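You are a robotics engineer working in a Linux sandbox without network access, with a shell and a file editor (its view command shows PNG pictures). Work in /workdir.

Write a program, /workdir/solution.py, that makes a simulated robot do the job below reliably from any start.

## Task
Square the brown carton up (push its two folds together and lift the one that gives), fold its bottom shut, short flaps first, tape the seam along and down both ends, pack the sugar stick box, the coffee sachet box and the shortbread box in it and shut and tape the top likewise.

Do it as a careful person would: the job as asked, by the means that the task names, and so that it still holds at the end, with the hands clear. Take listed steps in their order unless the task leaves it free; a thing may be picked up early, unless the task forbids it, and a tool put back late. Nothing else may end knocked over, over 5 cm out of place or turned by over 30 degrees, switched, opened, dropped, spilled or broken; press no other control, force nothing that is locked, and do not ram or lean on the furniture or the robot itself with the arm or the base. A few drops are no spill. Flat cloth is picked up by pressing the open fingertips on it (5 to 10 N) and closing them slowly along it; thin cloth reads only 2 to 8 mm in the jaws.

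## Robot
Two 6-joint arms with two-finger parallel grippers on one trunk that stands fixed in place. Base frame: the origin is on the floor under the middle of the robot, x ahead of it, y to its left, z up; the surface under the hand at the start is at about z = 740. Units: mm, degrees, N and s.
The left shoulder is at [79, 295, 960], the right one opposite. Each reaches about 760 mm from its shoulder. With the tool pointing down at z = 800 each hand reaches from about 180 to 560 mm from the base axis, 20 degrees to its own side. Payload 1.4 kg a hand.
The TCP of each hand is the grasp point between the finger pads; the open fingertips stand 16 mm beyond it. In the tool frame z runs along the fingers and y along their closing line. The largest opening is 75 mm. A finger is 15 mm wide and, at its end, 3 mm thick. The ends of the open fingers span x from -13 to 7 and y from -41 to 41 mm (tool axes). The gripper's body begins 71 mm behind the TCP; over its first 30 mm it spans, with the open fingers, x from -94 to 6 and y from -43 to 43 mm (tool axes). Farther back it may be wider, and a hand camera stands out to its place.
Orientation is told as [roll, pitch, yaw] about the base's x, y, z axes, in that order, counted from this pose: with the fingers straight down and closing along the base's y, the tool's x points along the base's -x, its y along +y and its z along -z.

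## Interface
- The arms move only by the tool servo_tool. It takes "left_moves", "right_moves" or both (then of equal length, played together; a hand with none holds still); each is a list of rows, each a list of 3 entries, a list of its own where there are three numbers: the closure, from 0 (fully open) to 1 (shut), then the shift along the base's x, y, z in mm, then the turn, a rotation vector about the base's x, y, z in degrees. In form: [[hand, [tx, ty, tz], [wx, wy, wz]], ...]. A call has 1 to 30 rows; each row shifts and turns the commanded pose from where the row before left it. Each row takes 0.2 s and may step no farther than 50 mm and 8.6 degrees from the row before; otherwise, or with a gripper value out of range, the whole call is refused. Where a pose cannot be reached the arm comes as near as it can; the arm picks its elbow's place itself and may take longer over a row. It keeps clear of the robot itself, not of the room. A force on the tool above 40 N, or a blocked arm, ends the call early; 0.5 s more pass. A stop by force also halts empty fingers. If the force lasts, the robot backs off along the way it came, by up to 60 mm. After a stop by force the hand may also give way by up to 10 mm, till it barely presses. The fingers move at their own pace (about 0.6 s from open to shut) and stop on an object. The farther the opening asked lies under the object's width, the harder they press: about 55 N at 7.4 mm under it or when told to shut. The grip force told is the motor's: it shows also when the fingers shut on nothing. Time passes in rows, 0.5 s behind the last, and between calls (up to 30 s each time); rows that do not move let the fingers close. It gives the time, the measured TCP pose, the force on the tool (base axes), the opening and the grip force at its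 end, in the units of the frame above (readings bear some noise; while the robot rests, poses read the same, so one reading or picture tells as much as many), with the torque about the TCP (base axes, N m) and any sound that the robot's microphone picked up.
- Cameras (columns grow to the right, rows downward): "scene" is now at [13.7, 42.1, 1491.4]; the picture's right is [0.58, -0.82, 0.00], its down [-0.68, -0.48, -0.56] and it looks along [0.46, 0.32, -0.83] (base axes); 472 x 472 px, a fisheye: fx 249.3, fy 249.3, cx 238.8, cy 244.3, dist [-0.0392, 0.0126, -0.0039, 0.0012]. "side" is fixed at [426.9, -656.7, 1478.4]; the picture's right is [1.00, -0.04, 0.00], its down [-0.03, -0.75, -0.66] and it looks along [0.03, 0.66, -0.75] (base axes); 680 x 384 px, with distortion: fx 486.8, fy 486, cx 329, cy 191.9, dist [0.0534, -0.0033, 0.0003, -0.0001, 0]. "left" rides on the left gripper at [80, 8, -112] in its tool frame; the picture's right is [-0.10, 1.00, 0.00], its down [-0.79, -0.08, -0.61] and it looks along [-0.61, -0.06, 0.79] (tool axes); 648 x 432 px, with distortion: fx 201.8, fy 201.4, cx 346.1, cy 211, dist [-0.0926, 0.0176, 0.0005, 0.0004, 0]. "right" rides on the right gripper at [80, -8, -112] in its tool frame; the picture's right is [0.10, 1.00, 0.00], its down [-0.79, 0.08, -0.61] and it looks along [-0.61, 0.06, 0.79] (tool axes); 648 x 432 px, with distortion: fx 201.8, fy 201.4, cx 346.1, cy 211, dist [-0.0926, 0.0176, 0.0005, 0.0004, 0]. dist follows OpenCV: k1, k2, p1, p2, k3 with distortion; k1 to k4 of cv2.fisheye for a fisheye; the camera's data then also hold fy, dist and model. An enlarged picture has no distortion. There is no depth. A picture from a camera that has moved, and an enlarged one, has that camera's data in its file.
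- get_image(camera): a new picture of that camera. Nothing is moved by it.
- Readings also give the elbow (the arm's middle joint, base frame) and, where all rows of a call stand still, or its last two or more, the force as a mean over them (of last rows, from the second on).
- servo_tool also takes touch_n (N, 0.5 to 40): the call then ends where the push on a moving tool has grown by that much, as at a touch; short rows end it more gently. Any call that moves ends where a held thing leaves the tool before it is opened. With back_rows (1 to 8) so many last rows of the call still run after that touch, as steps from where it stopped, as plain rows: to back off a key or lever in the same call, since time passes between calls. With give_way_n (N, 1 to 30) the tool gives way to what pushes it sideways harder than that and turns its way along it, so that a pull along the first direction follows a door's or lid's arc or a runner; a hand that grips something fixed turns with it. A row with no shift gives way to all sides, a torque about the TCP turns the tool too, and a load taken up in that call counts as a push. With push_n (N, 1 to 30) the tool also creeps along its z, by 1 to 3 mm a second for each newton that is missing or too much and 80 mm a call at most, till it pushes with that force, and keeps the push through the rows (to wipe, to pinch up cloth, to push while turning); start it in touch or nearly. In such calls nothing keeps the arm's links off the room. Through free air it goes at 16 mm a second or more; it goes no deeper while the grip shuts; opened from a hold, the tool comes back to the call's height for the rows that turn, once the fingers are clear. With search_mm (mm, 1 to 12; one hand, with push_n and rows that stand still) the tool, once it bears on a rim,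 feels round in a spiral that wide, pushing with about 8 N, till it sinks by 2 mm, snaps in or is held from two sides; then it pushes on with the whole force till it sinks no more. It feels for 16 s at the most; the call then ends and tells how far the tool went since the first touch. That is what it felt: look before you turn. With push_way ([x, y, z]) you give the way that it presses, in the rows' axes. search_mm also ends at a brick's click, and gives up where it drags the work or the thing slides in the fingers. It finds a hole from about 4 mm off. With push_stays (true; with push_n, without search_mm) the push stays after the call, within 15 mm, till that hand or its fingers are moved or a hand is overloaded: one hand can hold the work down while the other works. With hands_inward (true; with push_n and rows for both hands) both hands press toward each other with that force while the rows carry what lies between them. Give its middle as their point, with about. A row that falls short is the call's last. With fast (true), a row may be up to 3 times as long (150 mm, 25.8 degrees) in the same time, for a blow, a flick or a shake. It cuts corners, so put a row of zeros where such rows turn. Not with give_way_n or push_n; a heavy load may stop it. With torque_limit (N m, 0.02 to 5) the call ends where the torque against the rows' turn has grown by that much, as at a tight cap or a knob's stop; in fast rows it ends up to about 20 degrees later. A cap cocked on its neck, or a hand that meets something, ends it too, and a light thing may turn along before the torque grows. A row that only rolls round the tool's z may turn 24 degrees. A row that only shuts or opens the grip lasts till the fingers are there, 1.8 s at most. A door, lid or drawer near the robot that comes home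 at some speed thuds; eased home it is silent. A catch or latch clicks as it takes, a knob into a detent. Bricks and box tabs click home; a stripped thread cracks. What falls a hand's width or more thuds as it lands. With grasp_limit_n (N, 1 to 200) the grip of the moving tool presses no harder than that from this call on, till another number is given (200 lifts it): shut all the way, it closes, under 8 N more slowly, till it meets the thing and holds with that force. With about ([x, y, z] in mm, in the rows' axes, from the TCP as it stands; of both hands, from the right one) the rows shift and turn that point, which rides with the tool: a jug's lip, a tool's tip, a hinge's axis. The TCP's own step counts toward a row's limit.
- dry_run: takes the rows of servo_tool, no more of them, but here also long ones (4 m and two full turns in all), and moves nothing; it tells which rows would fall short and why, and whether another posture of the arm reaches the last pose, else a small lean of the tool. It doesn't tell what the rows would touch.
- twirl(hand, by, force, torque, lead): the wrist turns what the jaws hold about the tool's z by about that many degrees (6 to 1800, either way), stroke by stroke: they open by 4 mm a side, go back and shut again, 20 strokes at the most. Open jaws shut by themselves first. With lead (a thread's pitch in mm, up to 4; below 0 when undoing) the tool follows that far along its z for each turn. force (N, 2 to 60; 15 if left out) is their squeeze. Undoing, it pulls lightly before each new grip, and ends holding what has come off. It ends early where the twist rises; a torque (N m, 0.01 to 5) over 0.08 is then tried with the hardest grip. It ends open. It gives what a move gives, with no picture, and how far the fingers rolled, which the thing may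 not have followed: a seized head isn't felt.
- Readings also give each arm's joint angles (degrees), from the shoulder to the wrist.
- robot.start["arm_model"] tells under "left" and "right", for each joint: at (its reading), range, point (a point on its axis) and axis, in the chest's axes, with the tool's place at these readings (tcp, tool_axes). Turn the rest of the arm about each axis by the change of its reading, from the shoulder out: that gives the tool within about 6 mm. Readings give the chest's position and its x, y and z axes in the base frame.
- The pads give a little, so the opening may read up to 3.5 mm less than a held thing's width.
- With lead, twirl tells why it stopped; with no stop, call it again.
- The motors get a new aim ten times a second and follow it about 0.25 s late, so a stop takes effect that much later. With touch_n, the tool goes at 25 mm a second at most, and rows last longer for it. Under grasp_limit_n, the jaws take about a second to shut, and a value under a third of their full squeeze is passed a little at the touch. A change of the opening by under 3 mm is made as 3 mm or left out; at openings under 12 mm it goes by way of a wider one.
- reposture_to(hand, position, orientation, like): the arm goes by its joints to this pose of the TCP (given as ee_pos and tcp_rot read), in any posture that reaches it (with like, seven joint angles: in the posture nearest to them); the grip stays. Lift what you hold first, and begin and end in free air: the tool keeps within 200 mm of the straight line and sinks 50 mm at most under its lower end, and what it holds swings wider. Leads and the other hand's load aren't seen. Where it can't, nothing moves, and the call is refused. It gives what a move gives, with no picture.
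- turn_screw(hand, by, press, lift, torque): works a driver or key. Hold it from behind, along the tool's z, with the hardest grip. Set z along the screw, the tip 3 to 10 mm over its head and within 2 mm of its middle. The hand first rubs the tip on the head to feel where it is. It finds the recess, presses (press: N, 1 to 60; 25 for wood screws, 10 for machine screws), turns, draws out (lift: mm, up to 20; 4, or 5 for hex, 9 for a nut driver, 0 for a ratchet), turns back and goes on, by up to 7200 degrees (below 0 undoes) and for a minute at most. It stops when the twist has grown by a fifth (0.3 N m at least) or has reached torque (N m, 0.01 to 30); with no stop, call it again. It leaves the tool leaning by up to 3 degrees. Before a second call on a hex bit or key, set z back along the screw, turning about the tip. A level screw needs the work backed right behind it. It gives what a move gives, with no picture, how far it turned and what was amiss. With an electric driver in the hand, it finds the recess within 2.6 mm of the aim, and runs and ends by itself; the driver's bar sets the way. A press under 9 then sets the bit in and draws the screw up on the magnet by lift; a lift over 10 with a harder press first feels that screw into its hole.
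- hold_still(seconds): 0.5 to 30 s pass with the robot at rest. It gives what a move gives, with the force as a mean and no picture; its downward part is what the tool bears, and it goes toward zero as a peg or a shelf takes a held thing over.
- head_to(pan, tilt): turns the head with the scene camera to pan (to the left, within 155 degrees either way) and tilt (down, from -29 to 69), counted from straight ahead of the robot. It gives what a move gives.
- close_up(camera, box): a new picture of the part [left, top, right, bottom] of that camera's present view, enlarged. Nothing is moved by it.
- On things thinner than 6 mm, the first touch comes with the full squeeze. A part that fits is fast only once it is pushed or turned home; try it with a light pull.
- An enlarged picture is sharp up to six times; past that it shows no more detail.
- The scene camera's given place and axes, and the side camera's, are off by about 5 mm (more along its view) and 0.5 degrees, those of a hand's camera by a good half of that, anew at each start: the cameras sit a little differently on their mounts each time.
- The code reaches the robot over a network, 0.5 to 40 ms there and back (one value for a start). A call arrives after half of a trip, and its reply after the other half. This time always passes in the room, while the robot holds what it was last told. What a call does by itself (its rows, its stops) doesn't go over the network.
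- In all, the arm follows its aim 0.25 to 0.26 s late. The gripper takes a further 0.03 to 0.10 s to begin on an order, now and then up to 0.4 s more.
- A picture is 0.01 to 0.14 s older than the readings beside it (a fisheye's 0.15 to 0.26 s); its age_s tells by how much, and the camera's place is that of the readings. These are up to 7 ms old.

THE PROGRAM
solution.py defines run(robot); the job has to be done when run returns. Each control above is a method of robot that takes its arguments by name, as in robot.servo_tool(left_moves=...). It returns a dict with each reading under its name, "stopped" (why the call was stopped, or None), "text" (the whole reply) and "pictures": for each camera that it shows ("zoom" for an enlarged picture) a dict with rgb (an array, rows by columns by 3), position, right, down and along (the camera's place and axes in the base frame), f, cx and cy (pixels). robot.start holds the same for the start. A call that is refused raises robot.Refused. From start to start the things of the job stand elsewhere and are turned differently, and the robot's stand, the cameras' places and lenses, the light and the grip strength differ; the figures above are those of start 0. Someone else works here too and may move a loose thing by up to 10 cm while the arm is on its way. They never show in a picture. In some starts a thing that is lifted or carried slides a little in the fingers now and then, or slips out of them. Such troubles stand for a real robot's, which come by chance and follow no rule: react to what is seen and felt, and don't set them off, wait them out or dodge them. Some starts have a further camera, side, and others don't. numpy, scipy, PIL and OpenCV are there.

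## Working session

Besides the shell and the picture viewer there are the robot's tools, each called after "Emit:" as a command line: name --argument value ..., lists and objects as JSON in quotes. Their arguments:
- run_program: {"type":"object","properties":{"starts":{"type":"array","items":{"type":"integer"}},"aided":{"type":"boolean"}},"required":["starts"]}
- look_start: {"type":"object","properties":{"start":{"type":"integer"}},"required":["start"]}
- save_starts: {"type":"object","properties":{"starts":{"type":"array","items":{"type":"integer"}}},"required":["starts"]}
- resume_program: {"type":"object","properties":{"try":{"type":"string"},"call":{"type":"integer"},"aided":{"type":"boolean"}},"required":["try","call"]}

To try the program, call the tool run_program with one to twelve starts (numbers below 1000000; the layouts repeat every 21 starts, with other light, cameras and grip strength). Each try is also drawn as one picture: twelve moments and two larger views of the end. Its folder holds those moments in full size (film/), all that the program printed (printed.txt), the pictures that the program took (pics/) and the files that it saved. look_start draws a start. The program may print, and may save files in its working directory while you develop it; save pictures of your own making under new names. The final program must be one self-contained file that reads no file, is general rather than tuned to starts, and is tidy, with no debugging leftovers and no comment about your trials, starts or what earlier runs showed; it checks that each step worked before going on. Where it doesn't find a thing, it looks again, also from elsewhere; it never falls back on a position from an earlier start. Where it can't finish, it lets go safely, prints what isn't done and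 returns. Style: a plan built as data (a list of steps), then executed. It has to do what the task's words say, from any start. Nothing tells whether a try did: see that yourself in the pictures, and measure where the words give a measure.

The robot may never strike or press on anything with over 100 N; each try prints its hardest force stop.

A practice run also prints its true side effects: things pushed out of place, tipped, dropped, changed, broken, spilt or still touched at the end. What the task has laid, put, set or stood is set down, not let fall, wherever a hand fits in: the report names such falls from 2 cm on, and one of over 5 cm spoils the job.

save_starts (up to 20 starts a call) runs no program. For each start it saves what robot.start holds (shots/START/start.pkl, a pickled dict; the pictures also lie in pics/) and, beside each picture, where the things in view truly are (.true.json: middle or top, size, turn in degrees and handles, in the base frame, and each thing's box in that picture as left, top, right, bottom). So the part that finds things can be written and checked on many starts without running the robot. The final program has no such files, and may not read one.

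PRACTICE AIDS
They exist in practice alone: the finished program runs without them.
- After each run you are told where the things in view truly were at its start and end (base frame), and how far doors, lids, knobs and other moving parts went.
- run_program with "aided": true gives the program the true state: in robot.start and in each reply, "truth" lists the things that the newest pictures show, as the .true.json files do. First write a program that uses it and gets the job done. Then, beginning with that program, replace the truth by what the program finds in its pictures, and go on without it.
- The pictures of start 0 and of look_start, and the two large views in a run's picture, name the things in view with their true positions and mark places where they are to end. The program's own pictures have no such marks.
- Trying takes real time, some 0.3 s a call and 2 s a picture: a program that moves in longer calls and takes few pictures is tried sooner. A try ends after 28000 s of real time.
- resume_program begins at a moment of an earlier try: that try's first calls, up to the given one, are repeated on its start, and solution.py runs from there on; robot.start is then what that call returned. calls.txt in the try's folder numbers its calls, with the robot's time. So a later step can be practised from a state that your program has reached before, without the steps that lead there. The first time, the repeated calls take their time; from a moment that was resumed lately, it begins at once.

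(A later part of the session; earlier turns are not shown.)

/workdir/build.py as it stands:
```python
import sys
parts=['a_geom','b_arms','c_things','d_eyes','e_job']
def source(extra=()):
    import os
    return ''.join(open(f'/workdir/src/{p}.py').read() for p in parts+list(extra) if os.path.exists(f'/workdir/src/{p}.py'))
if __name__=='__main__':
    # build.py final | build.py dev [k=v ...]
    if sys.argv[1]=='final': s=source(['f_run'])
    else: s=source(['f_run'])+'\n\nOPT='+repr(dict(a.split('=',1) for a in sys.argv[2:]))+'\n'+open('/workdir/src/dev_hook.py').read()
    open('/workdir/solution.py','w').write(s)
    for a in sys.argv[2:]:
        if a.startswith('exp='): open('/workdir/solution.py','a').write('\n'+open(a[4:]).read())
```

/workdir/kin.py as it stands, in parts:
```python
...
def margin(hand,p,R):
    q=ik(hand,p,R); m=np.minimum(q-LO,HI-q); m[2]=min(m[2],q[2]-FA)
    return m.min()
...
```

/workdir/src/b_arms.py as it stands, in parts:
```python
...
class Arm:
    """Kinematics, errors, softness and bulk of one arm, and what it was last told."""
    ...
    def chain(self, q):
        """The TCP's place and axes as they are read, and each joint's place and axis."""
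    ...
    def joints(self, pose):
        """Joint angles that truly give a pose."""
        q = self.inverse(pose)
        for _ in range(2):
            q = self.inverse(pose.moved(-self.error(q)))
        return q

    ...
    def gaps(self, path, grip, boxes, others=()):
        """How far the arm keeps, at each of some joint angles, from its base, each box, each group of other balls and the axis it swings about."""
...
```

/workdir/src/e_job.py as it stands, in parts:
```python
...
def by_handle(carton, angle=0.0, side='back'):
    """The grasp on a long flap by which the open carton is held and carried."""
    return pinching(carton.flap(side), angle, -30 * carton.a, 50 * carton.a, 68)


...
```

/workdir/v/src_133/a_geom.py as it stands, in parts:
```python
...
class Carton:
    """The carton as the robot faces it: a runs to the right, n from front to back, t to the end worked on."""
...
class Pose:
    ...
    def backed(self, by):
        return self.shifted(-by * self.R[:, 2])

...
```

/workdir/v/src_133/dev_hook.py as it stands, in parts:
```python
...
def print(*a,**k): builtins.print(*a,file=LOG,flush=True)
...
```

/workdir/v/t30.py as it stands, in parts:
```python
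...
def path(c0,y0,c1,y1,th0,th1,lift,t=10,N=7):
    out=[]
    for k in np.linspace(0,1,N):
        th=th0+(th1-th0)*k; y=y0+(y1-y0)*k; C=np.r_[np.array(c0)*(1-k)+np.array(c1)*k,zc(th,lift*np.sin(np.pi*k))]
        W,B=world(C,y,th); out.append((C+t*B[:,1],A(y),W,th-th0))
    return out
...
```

View /workdir/v/a.png

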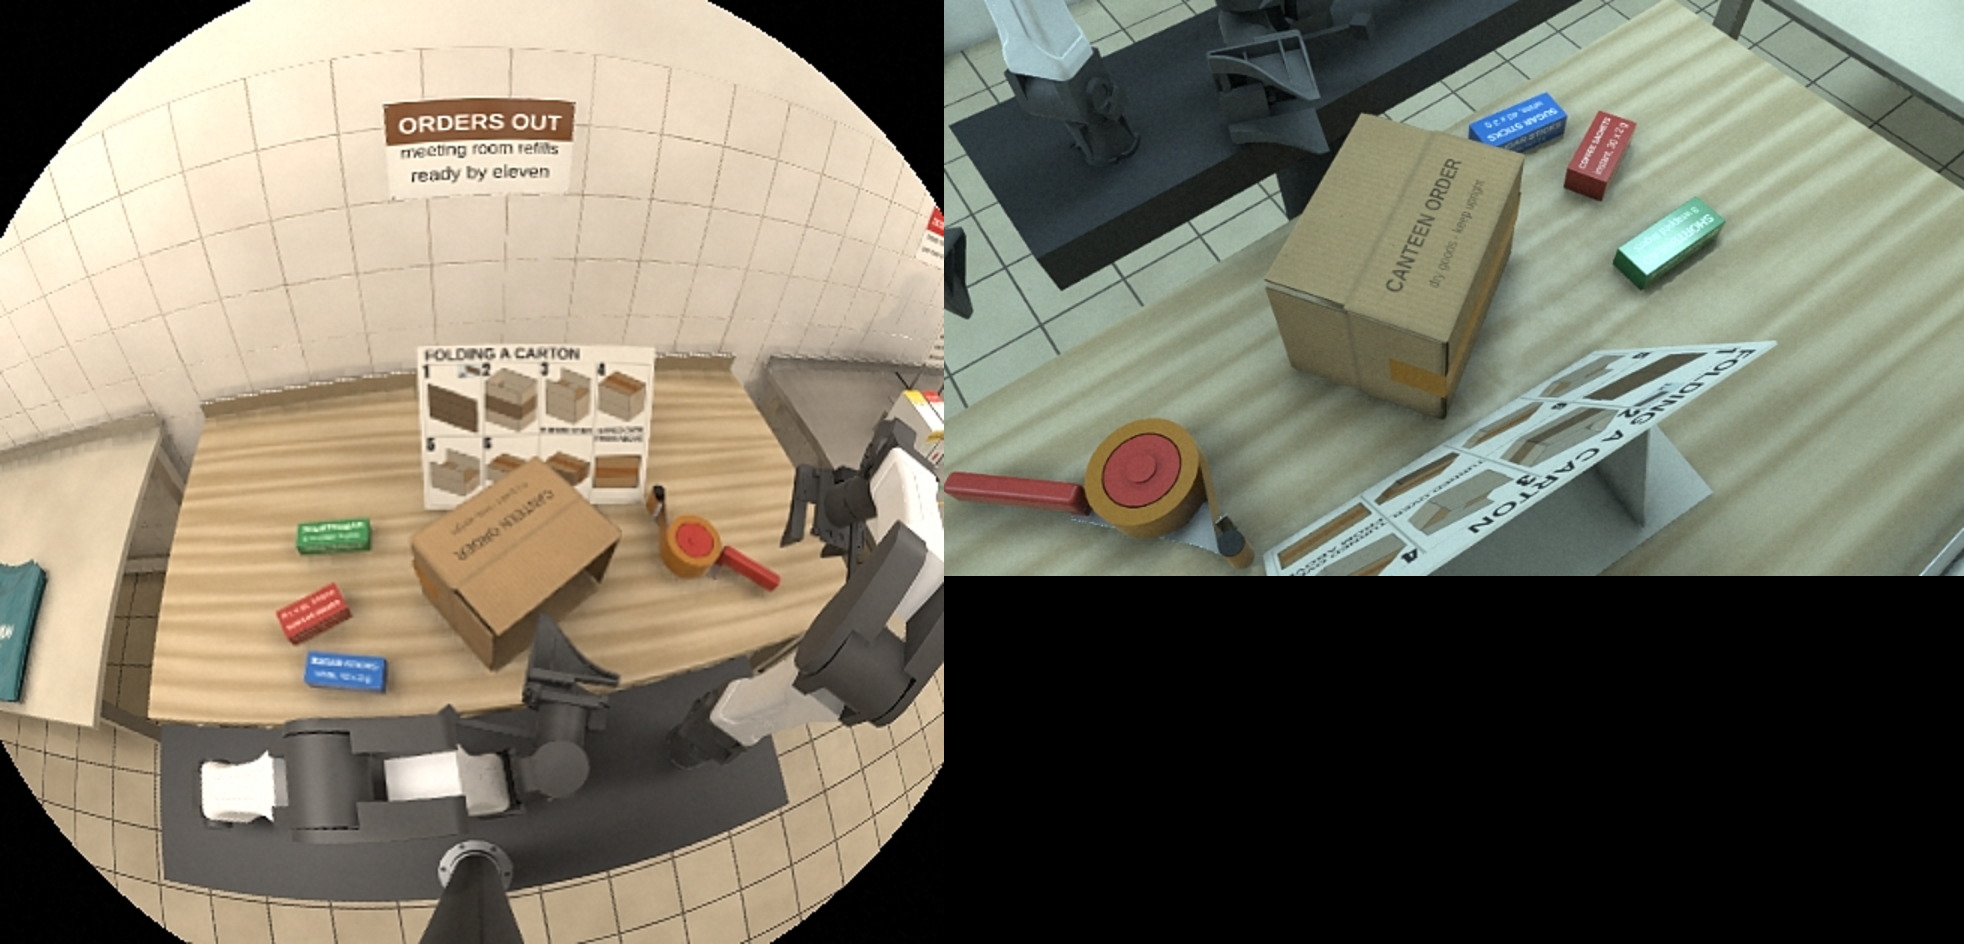

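```bash
cd /workdir; grep -n "def body" -A12 kin.py | cut -c1-220; cat > /tmp/t.py <<'EOF'
import sys; sys.path.insert(0,'/workdir')
from dry2 import *
L=Arm('left')
for p in [(466,-77,-50,1),(459,-82,-47,1),(428,-102,-59,1),(435,-102,-63,1),(440,-110,-58,1),(445,-125,-56,1),(394,-70,-84,0),(370,-95,-87,0),(410,-80,-78,0)]:
    c=Carton(*p[:3],90,floored=bool(p[3]))
    for b in (0,75):
        pose=by_handle(c).backed(b); q=L.joints(pose); print(p,b,q.round(),round(L.margin(pose)),L.gaps([q],0,[]).round()[0],L.chain(q)[2][4].round())
EOF
python3 /tmp/t.py; grep -c hook_flap runs/13[48]*/track.txt; grep -h "stand_up" runs/134_start21/track.txt | cut -c1-70 | head -30
```

```text
58:def body(h,p,R):
59-    """clearance (mm) of hand and wrist to the shelf and the shoulder base"""
60-    sh,el,w5,W=fk(h,ik(h,p,R),True)[2]; s=SGN[h]
61-    P=np.array([p+R@[88,-8*s,-122],p+R@[44,-4*s,-135],p+R@[-44,0,-100],p+R@[-70,40,-85],p+R@[-70,-40,-85],p+R@[0,0,10],W,w5,w5+(el-w5)*.3]); r=np.array([25,15,45,20,20,15,50,50,45])
62-    d1=np.hypot(np.maximum(P[:,0]-155,0),np.maximum(abs(P[:,2]-835)-22,0))
63-    d2=np.hypot(np.maximum(np.hypot(P[:,0]-60,P[:,1]+300*s)-62,0),np.maximum(P[:,2]-990,0))
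64-    return (np.minimum(d1,d2)-r).min()
(466, -77, -50, 1) 0 [ 74.  54. 102. -66. 154. -90.] 22 [170.  14. 112. 412.] [ 184. -145.  915.]
(466, -77, -50, 1) 75 [ 83.  51. 110. -71. 163. -90.] 15 [171.  13. 112. 385.] [ 110. -132.  915.]
(459, -82, -47, 1) 0 [ 75.  57.  96. -63. 158. -90.] 20 [170.  14. 112. 430.] [ 181. -165.  915.]
(459, -82, -47, 1) 75 [ 84.  54. 103. -67. 167. -90.] 11 [170.  13. 112. 408.] [ 107. -155.  915.]
(428, -102, -59, 1) 0 [ 79.  50. 111. -71. 150. -90.] 17 [171.  13. 112. 382.] [ 139. -125.  915.]
(428, -102, -59, 1) 75 [ 89.  47. 120. -77. 160. -90.] 11 [160.   1. 112. 351.] [  68. -101.  915.]
(435, -102, -63, 1) 0 [ 78.  48. 116. -75. 145. -90.] 13 [165.  13. 112. 364.] [ 145. -105.  915.]
(435, -102, -63, 1) 75 [ 88.  45. 127. -81. 155. -90.] 7 [153.   5. 112. 326.] [ 76. -76. 915.]
(440, -110, -58, 1) 0 [ 78.  52. 106. -69. 150. -90.] 19 [170.  13. 112. 398.] [ 151. -138.  915.]
(440, -110, -58, 1) 75 [ 87.  48. 116. -74. 159. -90.] 14 [165.  10. 112. 365.] [  80. -115.  915.]
(445, -125, -56, 1) 0 [ 78.  56.  98. -64. 152. -90.] 24 [170.  13. 112. 423.] [ 158. -163.  915.]
(445, -125, -56, 1) 75 [ 87.  52. 108. -69. 161. -90.] 17 [170.  11. 112. 393.] [  85. -142.  915.]
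(394, -70, -84, 0) 0 [  77.   38.  151. -100.  123.  -90.] -12 [ 93.  11. 112. 226.] [122.  31. 915.]
(394, -70, -84, 0) 75 [  88.   40.  165. -114.  134.  -90.] -26 [ 36.  -5. 113. 167.] [ 68.  83. 915.]
(370, -95, -87, 0) 0 [ 81.  39. 150. -98. 124. -90.] -10 [ 99.   5. 112. 233.] [104.  20. 915.]
(370, -95, -87, 0) 75 [  92.   39.  163. -112.  135.  -90.] -24 [ 44.  -5. 116. 175.] [ 53.  75. 915.]
(410, -80, -78, 0) 0 [ 77.  40. 142. -92. 129. -90.] -4 [119.  13. 112. 265.] [129.  -8. 915.]
(410, -80, -78, 0) 75 [  88.   38.  155. -103.  140.  -90.] -15 [ 81.  -5. 113. 212.] [ 70.  38. 915.]
runs/134_start21/track.txt:2
runs/134_start23/track.txt:2
runs/134_start26/track.txt:2
runs/134_start27/track.txt:2
runs/134_start35/track.txt:2
runs/134_start40/track.txt:2
runs/138_start28/track.txt:2
runs/138_start32/track.txt:2
runs/138_start37/track.txt:2
runs/138_start38/track.txt:2
142 servo hook_flap<stand_up | (462,-60) yaw -81 tip 61  | red[614,-42
143 servo shut_on_flap<hook_flap<stand_up | (456,-60) yaw -80 tip 57 d
144 servo stand_up | (430,-74) yaw -42 tip 2 dz 9 b-2 | red[614,-422,7
145 servo stand_up | (428,-75) yaw -42  | red[614,-422,769]4? sug[376,
146 servo leave_flap<stand_up | (430,-76) yaw -41  | red[614,-422,769]
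324 servo take_flap<take_handle<stand_up | (468,-83) yaw -44 tip 90  |
326 servo stand_up | (422,-56) yaw -42 tip 3 roll -2 dz 9 b-2 | red[45
327 servo stand_up | (423,-63) yaw -41  | red[456,-432,769]56? sug[376
328 servo leave_flap<stand_up | (422,-62) yaw -41  | red[456,-432,769]
```

```bash
cd /workdir; ls; wc -l src/*; cat ed.py; cat src/c_things.py
```

```text
__pycache__
bot.py
build.py
dev.py
dry.py
dry2.py
dry3.py
ed.py
fitk.py
geo.py
gun.py
kin.py
lab.py
last.sh
lib0.py
log.txt
looks.py
mont.py
overview.py
pics
pm.py
pr.sh
raw.pkl
runs
s2.py
shots
sm.sh
solution.py
src
srch.py
srch1.py
srch2.py
st.py
start0
stn.py
tk.sh
tp2.py
track.txt
v
vis.py
   288 src/a_geom.py
   308 src/b_arms.py
    52 src/c_things.py
   382 src/d_eyes.py
   187 src/dev_hook.py
   973 src/e_job.py
    19 src/f_run.py
  2209 total
G,B,T,E,J,R=['/workdir/src/'+p+'.py' for p in ('a_geom','b_arms','c_things','d_eyes','e_job','f_run')]
def sub(path,old,new):
    s=open(path).read(); assert s.count(old)==1,(s.count(old),old); open(path,'w').write(s.replace(old,new))
def cut(path,start,end,new=''):
    s=open(path).read(); assert s.count(start)==1,(s.count(start),start); i=s.index(start); j=s.index(end,i); open(path,'w').write(s[:i]+new+s[j:])


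# ---------------------------------------------------------------- the goods and the tape gun

GOODS = {'sugar stick box': (125, 52, 36), 'coffee sachet box': (115, 54, 40), 'shortbread box': (135, 50, 34)}
GOODS_WEIGHT = 2.2
GUN_SIZE = np.array([307, 125, 58.0])
GUN_GRIP, GUN_ROLL, GUN_ROLLER, GUN_MASS = np.array([[-45, -19, 0], [37, 9.5, 0], [141.5, -50.5, 0], [30, 0, -3]])
GUN_WEIGHT, ROLLER_RADIUS = 4.0, 12.0
GUN_BALLS = np.array([(37 + 26 * c, 9.5 + 26 * s, 0, 32) for c, s in map(cos_sin, range(0, 360, 60))]
                     + [(u, -19, 0, 17) for u in (-138, -108, -78)] + [(130, -40, 0, 28), (100, -30, 0, 30)])
FROM_BEHIND = rot(Y, -40) @ DOWN
FROM_AHEAD = rot(Y, -15) @ pointing(-Z, X)


def on_table(x, y, yaw, size):
    return Box(np.array([x, y, TABLE + size[2] / 2]), rot(Z, yaw), np.array(size, float))


def easel(x, y, yaw, depth=0):
    """The instruction sheet, which leans back from the middle of its lower edge, with some depth of its stand."""
    axes, size = rot(Z, yaw) @ rot(Y, -60), np.array([297, 420, depth])
    return Box(np.array([x, y, TABLE]) + axes @ (size * [.5, 0, -.5]), axes, size)


def place_of(box):
    return [*box.centre[:2], heading(box.axes[:, 0])]


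def gun_outline(centre, axes):
    """The roll, the tape from it round the roller, and the handle."""
    def drum(u, v, radius):
        return np.array([[u + radius * c, v + radius * s, w] for c, s in map(cos_sin, range(0, 360, 18)) for w in (-24, 28)])

    handle = Box(np.array([-88, -19, 0]), np.eye(3), np.array([130, 20, 28]))
    return [centre + part @ axes.T for part in (drum(*GUN_ROLL[:2], 53), np.r_[drum(*GUN_ROLLER[:2], 12), drum(48, -42, 1)], handle.points())]


def gun_grasp(gun, hold):
    return Pose(gun.centre + gun.axes @ GUN_GRIP, gun.axes @ hold)


def in_hand(points, hold):
    """Points of the gun in the axes of the hand that holds it."""
    return (points - GUN_GRIP) @ hold


def hanging(draw, lean):
    """The gun's axes, roller down, with its handle leaning toward the way it is drawn."""
    c, s = cos_sin(lean)
    u, v = -Z * c - draw * s, Z * s - draw * c
    return np.c_[u, v, np.cross(u, v)]
```

```bash
cd /workdir; cat src/d_eyes.py
```

```text
# ---------------------------------------------------------------- seeing

# log(red / green) and log(green / blue) of each material, less those of the table's wood
COLOURS = {'wood': (0, 0), 'card': (.08, .09), 'grey': (-.12, -.23), 'blue': (-.5, -.62), 'green': (-.55, .13),
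           'red': (.65, -.13), 'orange': (.27, .52)}
GOODS_COLOURS = dict(zip(GOODS, ('blue', 'red', 'green')))
WHOLE_TABLE = on_table(530, -70, 0, (620, 1250, 10))
GOODS_SIDE = on_table(520, 150, 0, (660, 900, 60))
SHELF_EDGES = (-77.5, 163.5), 432.0, 857.0


def climb(score, start, steps, rounds=200):
    """The parameters near a start at which a score is highest, and that score."""
    simplex = np.asarray(start, float) + np.r_[np.zeros((1, len(steps))), np.diag(steps)]
    best = minimize(lambda p: -score(p), start, method='Nelder-Mead',
                    options=dict(initial_simplex=simplex, xatol=.25, fatol=np.inf, maxfev=rounds))
    return best.x, -best.fun


@dataclass
class Room:
    front: float
    left: float
    fixtures: list


class View:
    """An enlarged picture of the head camera, and the material that each of its pixels shows."""

    def __init__(self, picture, mount, wood=None, balls=()):
        self.given = picture['position'], np.c_[picture['right'], picture['down'], picture['along']]
        self.middle, self.focal = np.array([picture['cx'], picture['cy']]), picture['f']
        red, green, blue = cv2.split(np.log(cv2.GaussianBlur(picture['rgb'].astype(np.float32), (0, 0), 1.1) + 3))
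        self.light, self.tone = green, np.dstack([red - green, green - blue])
        self.wood, self.balls = wood, balls
        self.remount(mount)

    def remount(self, mount):
        """Allow for the camera's shift and turn on its mount."""
        position, axes = self.given
        self.position, self.axes = position + axes @ mount[:3], axes @ turned(mount[3:])

    def ride(self, hand, error):
        """Allow for the error of the hand that the camera rides on."""
        (position, axes), turn = self.given, turned(error[3:])
        self.position, self.axes = hand.p + error[:3] + turn @ (position - hand.p), turn @ axes
        return self

    def take_wood(self, mask):
        """Take the table's colour, which all other colours are told against."""
        self.wood = np.r_[np.median(self.tone[mask], 0), np.median(self.light[mask])]
        return self.wood

    def pixels(self, points):
        local = (points - self.position) @ self.axes
        return self.middle + self.focal * local[..., :2] / local[..., 2:]

    def ahead(self, solids):
        """What lies of some solids before the camera."""
        parts = [solid[(solid - self.position) @ self.axes[:, 2] > 40] for solid in solids]
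        return [part for part in parts if len(part)]

    def at_height(self, pixels, z):
        rays = np.insert((pixels - self.middle) / self.focal, 2, 1, -1) @ self.axes.T
        return self.position + rays * (z - self.position[2]) / rays[..., 2:]

    def sample(self, image, points):
        return cv2.remap(image.astype(np.float32), self.pixels(points).astype(np.float32), None, cv2.INTER_LINEAR)

    def cover(self, solids):
        """The pixels that convex solids, each given by its corners, take up."""
        mask = np.zeros(self.light.shape, np.uint8)
        for solid in solids:
            cv2.fillConvexPoly(mask, cv2.convexHull((self.pixels(solid) * 16).astype(np.int32)), 1, shift=4)
        return mask

    @cached_property
    def material(self):
        return np.argmin([((self.tone - self.wood[:2] - colour) ** 2).sum(2) for colour in COLOURS.values()], 0)

    def shows(self, *materials):
        return np.isin(self.material, [list(COLOURS).index(name) for name in materials])

    def dark(self):
        return self.shows('grey', 'wood') & (self.light < self.wood[2] - .55)

    def white(self):
        return self.shows('grey') & (self.light > self.wood[2] - .1) & ~self.hidden

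    def paper(self):
        """The pixels that show white paper and the drawings on it."""
        return cv2.morphologyEx(np.uint8(self.white()), cv2.MORPH_CLOSE, np.ones((int(self.focal / 14) | 1,) * 2)) > 0

    @cached_property
    def hidden(self):
        """The pixels that show the robot's arms."""
        near = np.zeros(self.light.shape, np.uint8)
        for ball in self.balls:
            depth = (ball[:3] - self.position) @ self.axes[:, 2]
            if depth > 40:
                cv2.circle(near, self.pixels(ball[:3]).astype(int), int(1.25 * (ball[3] + 12) * self.focal / depth), 1, -1)
        return cv2.dilate(near & (self.shows('grey') | self.dark()), np.ones((5, 5))) > 0

    def cardness(self):
        """From -1 on wood to 1 on card, which is a little redder for its yellowness."""
        redness = np.clip((self.tone - self.wood[:2]) @ [1, -.45] / .019 - 1, -1, 1)
        redness = np.where(self.light < self.wood[2] - .6, np.maximum(redness, 0), redness)
        return np.select([self.hidden, self.shows('grey'), self.shows('wood', 'card') & ~self.paper()], [0, -1, redness], 0)

    def colouring(self, *materials):
        """1 on these materials and the print on them, 0 on grey and on the arms, and -1 elsewhere."""
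        colour = np.array(COLOURS[materials[0]])
        faint = self.shows('wood', 'card', 'orange') & ((self.tone - self.wood[:2]) @ colour > .3 * colour @ colour)
        mask = cv2.morphologyEx(np.uint8(self.shows(*materials) | faint), cv2.MORPH_CLOSE, np.ones((7, 7)))
        return np.select([mask > 0, self.shows('grey') | self.hidden], [1.0, 0], -1)

    def total(self, evidence, solids):
        mask = self.cover(solids)
        return cv2.mean(evidence, mask)[0] * cv2.countNonZero(mask)

    def patches(self, mask, z, most=3):
        """The middles and headings, at a height, of the largest patches of a mask that lie over the table."""
        mask = cv2.morphologyEx(mask.astype(np.uint8), cv2.MORPH_CLOSE, np.ones((3, 3)))
        outlines = cv2.findContours(cv2.morphologyEx(mask, cv2.MORPH_OPEN, np.ones((5, 5))), cv2.RETR_EXTERNAL, cv2.CHAIN_APPROX_NONE)[0]
        found = []
        for outline in sorted(outlines, key=cv2.contourArea, reverse=True):
            middle, sides, angle = cv2.minAreaRect(self.at_height(outline[:, 0], z)[:, :2].astype(np.float32))
            if WHOLE_TABLE.distance(np.array([*middle, TABLE])) < 60:
                found.append([*middle, angle + 90 * (sides[0] < sides[1])])
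        return found[:most]

    def fit(self, evidence, outline, starts, steps, guess=None):
        """The parameters at which an outline covers the most evidence, and that evidence; None if it is too little.

        A guess stands as long as the picture shows nothing against it."""
        stake = 0 if guess is None else .006 * self.cover(outline(guess)).sum()

        def score(parameters):
            stray = 0 if guess is None else min(np.linalg.norm(np.subtract(parameters, guess) / steps), 6)
            return self.total(evidence, outline(parameters)) - stake * stray

        tries = [climb(score, start, 2 * np.array(steps), 20 * len(steps)) for start in starts + [guess] if start is not None]
        if not tries:
            return None, 0
        best, total = climb(score, max(tries, key=lambda found: found[1])[0], steps)
        area = self.cover(outline(best)).sum()
        if total > .15 * area:
            return best, total
        if guess is not None and self.total(1.0 * self.hidden, outline(guess)) > .5 * area and score(guess) > -.05 * area:
            return guess, 0
        return None, 0

    def bare(self, carton, spots):
        """The length that shows no tape, told from spots of the seam 10 mm apart: tape is redder than the card beside it."""
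        seam, card = (np.median(self.sample(self.tone[..., 0], np.array([[carton.on_top(u, n, t) for n in across] for u, t in spots])), 1)
                      for across in (range(-10, 11, 2), (-60, -55, -50, 50, 55, 60)))
        print('   tint', (100 * (seam - card)).round())
        return 10 * int((seam < card + .06).sum())

    def hand_error(self, hand, things, guess, reach):
        """A better guess at the error of the hand with this camera, and its covariance.

        It is told from the evidence within some reach of the things' outlines."""
        certainty, pull = np.diag(np.repeat([30.0, 8], 3) ** -2), np.zeros(6)
        for evidence, solids in things:
            corners, mask = np.concatenate(solids), self.ride(hand, guess).cover(solids)
            rim = np.nonzero(cv2.morphologyEx(mask, cv2.MORPH_GRADIENT, np.ones((3, 3))))
            mask = np.float32(mask) * 2 - 1
            soft, sure, wrong = (cv2.blur(image, (2 * reach + 1,) * 2) for image in (mask, abs(evidence), evidence - abs(evidence) * mask))
            pixels, rise = np.c_[rim[::-1]], np.c_[tuple(cv2.Scharr(soft, -1, *way)[rim] for way in ((1, 0), (0, 1)))] * sure[rim][:, None] / 32
            points = self.at_height(pixels, corners[:, 2].mean())
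            slopes = np.array([((self.ride(hand, guess + step).pixels(points) - pixels) * rise).sum(1) for step in np.eye(6)]) * reach / 50
            # a thing's own place is only known so well
            sway = np.r_[np.eye(3, 6), np.c_[np.cross(np.eye(3), hand.p - corners.mean(0)), np.degrees(np.eye(3))] / corners.std(0).max()]
            trusted = np.linalg.solve(np.eye(6) + slopes @ slopes.T @ sway.T @ sway * 2, slopes)
            certainty, pull = certainty + trusted @ slopes.T, pull + trusted @ wrong[rim] * reach / 50
        return guess - np.linalg.solve(certainty, pull), np.linalg.inv(certainty)


class Eyes:
    """Finds things by laying their outlines over the head camera's pictures."""

    def __init__(self, body):
        self.body, self.mount = body, np.zeros(6)
        self.wide = self.wood = None

    def face(self, pan):
        self.body.call('head_to', pan=pan, tilt=52)
        self.wide = self.body.call('get_image', camera='scene')['pictures']['scene']

    def look(self, points):
        """An enlarged picture that takes in some points."""
        wide = self.wide
        local = (points - wide['position']) @ np.c_[wide['right'], wide['down'], wide['along']]
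        flat = local[:, :2] / local[:, 2:]
        corners = (flat.min(0) + flat.max(0)) / 2 + np.array([[-1], [1]]) * max(np.ptp(flat, axis=0).max() / 2, .17)
        off = np.linalg.norm(corners, axis=1, keepdims=True)
        box = np.clip([wide['cx'], wide['cy']] + wide['f'] * corners * np.arctan(off) / off, 0, len(wide['rgb']) - 1)
        picture = self.body.call('close_up', camera='scene', box=box.astype(int).ravel().tolist())['pictures']['zoom']
        return View(picture, self.mount, self.wood, self.body.balls())

    def learn_wood(self):
        patch = on_table(500, 200, 0, (260, 460, 1)).points()
        view = self.look(patch)
        self.wood = view.take_wood(view.cover([patch]) > 0)

    def calibrate(self):
        """Find how the camera sits on its mount from the edges of the robot's own shelf."""
        (rear, front), half, top = SHELF_EDGES
        sightings = []
        for side in (-1, 1):
            view = self.look(np.array([[x, y * side, top] for x in (rear - 30, front + 30) for y in (80, half + 30)]))
            lengthwise, crosswise = np.outer(np.arange(90, half - 25, 6), side * Y), np.outer(np.arange(rear + 20, front - 15, 3), X)
            for outward, reach, places in ((X, front, lengthwise), (-X, -rear, lengthwise), (side * Y, half, crosswise)):
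                lines = places[:, None] + top * Z + (reach + np.arange(-34, 34, .5))[:, None] * outward
                rise = cv2.GaussianBlur(np.gradient(view.sample(view.light + 2 * view.tone[..., 1], lines), axis=1), (5, 3), 0)
                rise = cv2.GaussianBlur(rise, (0, 1), 3)
                peaks = (rise > .022) & (rise == cv2.dilate(rise, np.ones((1, 9))))
                rows, at = np.arange(len(lines)), peaks.argmax(1)
                plain = at > 10
                sightings.append((view, outward, reach, view.pixels(lines[rows, at][plain])))

        def misfit(mount):
            errors = list(mount / [4, 4, 8, .4, .4, .4])
            for view, outward, reach, pixels in sightings:
                view.remount(mount)
                errors += [np.median(half) / 1.5 for half in np.array_split(view.at_height(pixels, top) @ outward - reach, 2) if len(half) > 5]
            return errors

        self.mount = least_squares(misfit, np.zeros(6), loss='soft_l1', f_scale=2).x

    def hand_view(self, arm):
        """What a hand's camera sees, free of distortion."""
        picture = self.body.call('get_image', camera=arm.side)['pictures'][arm.side]
        lens = np.array([[picture['f'], 0, picture['cx']], [0, picture['fy'], picture['cy']], [0, 0, 1]])
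        maps = cv2.initUndistortRectifyMap(lens, np.array(picture['dist']), None, np.array([[300, 0, 420], [0, 300, 300], [0, 0, 1.0]]),
                                           (840, 600), cv2.CV_32F)
        view = View(dict(picture, rgb=cv2.remap(picture['rgb'], *maps, cv2.INTER_CUBIC), f=300, cx=420, cy=300), np.zeros(6))
        hand = self.body.read(arm)
        return view.ride(hand, arm.error(arm.inverse(hand)))

    @staticmethod
    def calibrate_hand(arm, views, hands, carton, goods, gun):
        """Find an arm's errors from where its camera saw the things lie; gives how well their outlines then fit."""
        spots = on_table(480, 0, 0, (260, 800, 0)).points(16)
        spots = spots[np.min([box.distance(spots) for box in [gun, *goods.values(), *carton.panels()]], 0) > 30, None]
        wood = np.median(np.concatenate([np.dstack([view.tone, view.light])[view.cover(view.ahead(spots)) > 0] for view in views]), 0)
        fingers = cv2.dilate(np.uint8(np.percentile([view.light for view in views], 75, 0) < wood[2] - .45), np.ones((7, 7))) > 0
        sights, postures = [], [arm.inverse(hand) for hand in hands]
        for view in views:
            view.wood, view.hidden = wood, fingers
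            things = [(view.cardness(), [panel.points(5) for panel in carton.panels()]),
                      (view.colouring('red', 'orange'), gun_outline(gun.centre, gun.axes)),
                      *[(view.colouring(GOODS_COLOURS[name]), [box.points()]) for name, box in goods.items()]]
            sights.append([(np.float32(evidence * ~fingers), view.ahead(solids)) for evidence, solids in things if view.ahead(solids)])
        for reach in np.repeat([32, 16, 8, 4], 4):
            arm.learn(postures, *zip(*[view.hand_error(hand, things, arm.error(q), reach)
                                       for view, hand, things, q in zip(views, hands, sights, postures)]))
        return np.divide(*np.sum([[view.total(evidence, solids), view.total(abs(evidence), solids)]
                                  for view, things in zip(views, sights) for evidence, solids in things], 0))

    def room(self):
        """The table's front and left edges, and the instruction sheet that stands on it."""
        view = self.look(on_table(560, 50, 0, (760, 1200, 10)).points())

        def extent(start, way, along):
            grid = start + np.arange(0, 300, 4)[:, None, None] * way + along[None]
            wooden = view.shows('wood', 'card') & (view.light > self.wood[2] - .3)
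            return start + 4 * way * np.argmax(np.r_[view.sample(wooden, grid).mean(1) < .3, True])

        front = extent(np.array([420, 0, TABLE]), -X, np.outer(np.arange(-400, 400, 10), Y))[0]
        left = extent(np.array([front, 330, TABLE]), Y, np.outer(np.arange(40, 300, 5), X))[1]
        white = cv2.GaussianBlur(np.float32(view.white()), (0, 0), 1)
        rim = np.array([(-1, k, 0) for k in np.linspace(-1, 1, 30)] + [(-k, side, 0) for k in np.linspace(0, 1, 10) for side in (-1, 1)])

        def contrast(place):
            sheet = easel(*place)
            inside, outside = view.sample(white, sheet.centre + (rim * (sheet.size / 2 + [[[-6]], [[14]]])) @ sheet.axes.T).mean(1)
            return inside - outside

        start = max(product(np.arange(front + 250, front + 700, 12), range(-450, 300, 25), (-14, -7, 0, 7, 14)), key=contrast)
        place, plainness = climb(contrast, start, (8, 12, 3))
        return Room(front, left, [easel(*place, 170)] if plainness > .25 else [])

    def carton(self, guess, anywhere):
        """The carton, which is flat if there is no guess. An open one may have been tipped over or stood up."""
        view = self.look((WHOLE_TABLE if anywhere else on_table(guess.x, guess.y, 0, (480, 480, 180))).points())
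        evidence, tape, found = view.cardness(), 1.0 * view.shows('orange'), []
        kinds = [guess, *guess.tumbled()] if guess else [Carton(0, 0, -90, 90, 2)]
        for kind in kinds:
            in_sight = not kind.tip or not view.total(1.0 * view.hidden, [panel.points() for panel in kind.panels()])
            names = ['x', 'y', 'yaw'] + ['corner'] * (kind.corner > 30 and not kind.floored and not kind.flaps['front'] and in_sight)

            def posed(parameters):
                return replace(kind, **dict(zip(names, map(float, parameters))))

            patches = view.patches(evidence > 0, kind.centre[2], 1)
            if kind.corner < 30:
                starts = [[x, y, wrapped(yaw + 90, 180) - 90] for x, y, yaw in patches]
            else:
                starts = [[x, y, kind.yaw + turn, 90][:len(names)] for x, y, _ in patches for turn in (0, -35, 35)]
            best, total = view.fit(evidence, lambda p: [panel.points() for panel in posed(p).panels()], starts,
                                   (6, 6, 3, 4)[:len(names)], [getattr(kind, name) for name in names] if kind is guess else None)
            if best is not None:
                found.append((total + 10 * view.total(tape, posed(best).tape()), posed(best)))
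        return max(found, key=lambda option: option[0])[1] if found else None

    def bare_top(self, carton):
        """How much of the seam, along the top and down the left end, shows no tape."""
        view = self.look(on_table(carton.x, carton.y, carton.yaw, (LENGTH + 40, WIDTH + 40, 2 * (carton.centre[2] - TABLE) + 50)).points())
        return view.bare(carton, [(u, 0) for u in range(-110, 111, 10)] + [(-LENGTH / 2 - BOARD, -down) for down in range(10, 51, 10)])

    def bare_end(self, carton, arm):
        """How much of the right end, which only a hand's camera can see, shows no tape."""
        return self.hand_view(arm).bare(carton, [(LENGTH / 2 + BOARD, -down) for down in range(12, 43, 10)])

    def shows_inside(self, carton, name):
        """Whether a box is to be seen through the open top of the carton."""
        mouth = Box(carton.at(t=LONG_HINGE + FLAP), carton.axes, np.array([LENGTH, WIDTH, 0]) * .9).points()
        view = self.look(np.r_[mouth, mouth - 100 * Z])
        area = view.cover([on_table(carton.x, carton.y, carton.yaw, (*GOODS[name][:2], 0)).points()]).sum()
        print('   inside', name, round(view.total(1.0 * view.shows(GOODS_COLOURS[name]), [mouth]) / area, 2))
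        return view.total(1.0 * view.shows(GOODS_COLOURS[name]), [mouth]) > .15 * area

    def goods(self, guesses, carton, anywhere):
        """The named boxes, lying on the table, if all of them are found. The carton may hide them."""
        view = self.look(GOODS_SIDE.points() if anywhere else
                         np.concatenate([on_table(*box.centre[:2], 0, (340, 340, 40)).points() for box in guesses.values()]))
        view.hidden |= view.cover([panel.points() for panel in carton.panels()]) > 0
        goods, side = {}, view.cover([GOODS_SIDE.points()])
        for name, guess in guesses.items():
            evidence, size = view.colouring(GOODS_COLOURS[name]) * side, GOODS[name]
            best, _ = view.fit(evidence, lambda p: [on_table(*p, size).points()], view.patches(evidence > 0, TABLE + size[2] / 2),
                               (3, 3, 4), guess and place_of(guess))
            if best is None:
                return None
            goods[name] = on_table(*best, size)
        return goods

    def gun(self, guess, anywhere):
        """The gun, lying on the table."""
        view = self.look((WHOLE_TABLE if anywhere else on_table(*guess.centre[:2], 0, (440, 440, 50))).points())
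        evidence = view.colouring('red', 'orange')

        def outline(parameters):
            gun = on_table(*parameters, GUN_SIZE)
            return gun_outline(gun.centre, gun.axes)

        starts = [[*(np.array([x, y, 0]) - rot(Z, yaw) @ GUN_ROLL)[:2], yaw]
                  for x, y, _ in view.patches(view.shows('orange'), TABLE + GUN_SIZE[2] / 2) for yaw in range(-180, 180, 20)]
        starts.sort(key=lambda start: -view.total(evidence, outline(start)))
        best, _ = view.fit(evidence, outline, starts[:3], (4, 4, 4), guess and place_of(guess))
        return None if best is None else on_table(*best, GUN_SIZE)

    def roller(self, hand, point, axes, height):
        """The place of the held gun's roller, known to be at a height, and the gun's axes."""
        view = self.look(np.array([point - 80 * Z, hand.p + 50 * Z]))
        stroke = np.zeros((201, 201), np.uint8)
        half = np.subtract(*view.pixels(np.array([point, point + 40 * Z]))).astype(int)
        cv2.line(stroke, 100 - half, 100 + half, 1)
        # closing along the gun bridges the gleam on the tape
        framed = np.pad(view.colouring('red', 'orange'), 100, constant_values=-1)
        evidence = cv2.morphologyEx(framed, cv2.MORPH_CLOSE, stroke)[100:-100, 100:-100]

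        def posed(p):
            return np.array([p[0], p[1], height]), turned(p[2:]) @ axes

        def outline(p):
            place, turned_axes = posed(p)
            return gun_outline(place - turned_axes @ GUN_ROLLER, turned_axes)

        def score(p):
            place, turned_axes = posed(p)
            stray = (place + turned_axes @ (GUN_GRIP - GUN_ROLLER) - hand.p) @ turned_axes / [10, 4, 8]
            return view.total(evidence, outline(p)) - 40 * (stray @ stray + ((p[2:] / [5, 5, 2]) ** 2).sum())

        best = np.r_[point[:2], 0, 0, 0]
        for step in (8, 4, 2):
            best, total = climb(score, best, step * np.array([1, 1, .4, .4, .4]), 300)
        return posed(best) if total > .25 * view.cover(outline(best)).sum() else None
```

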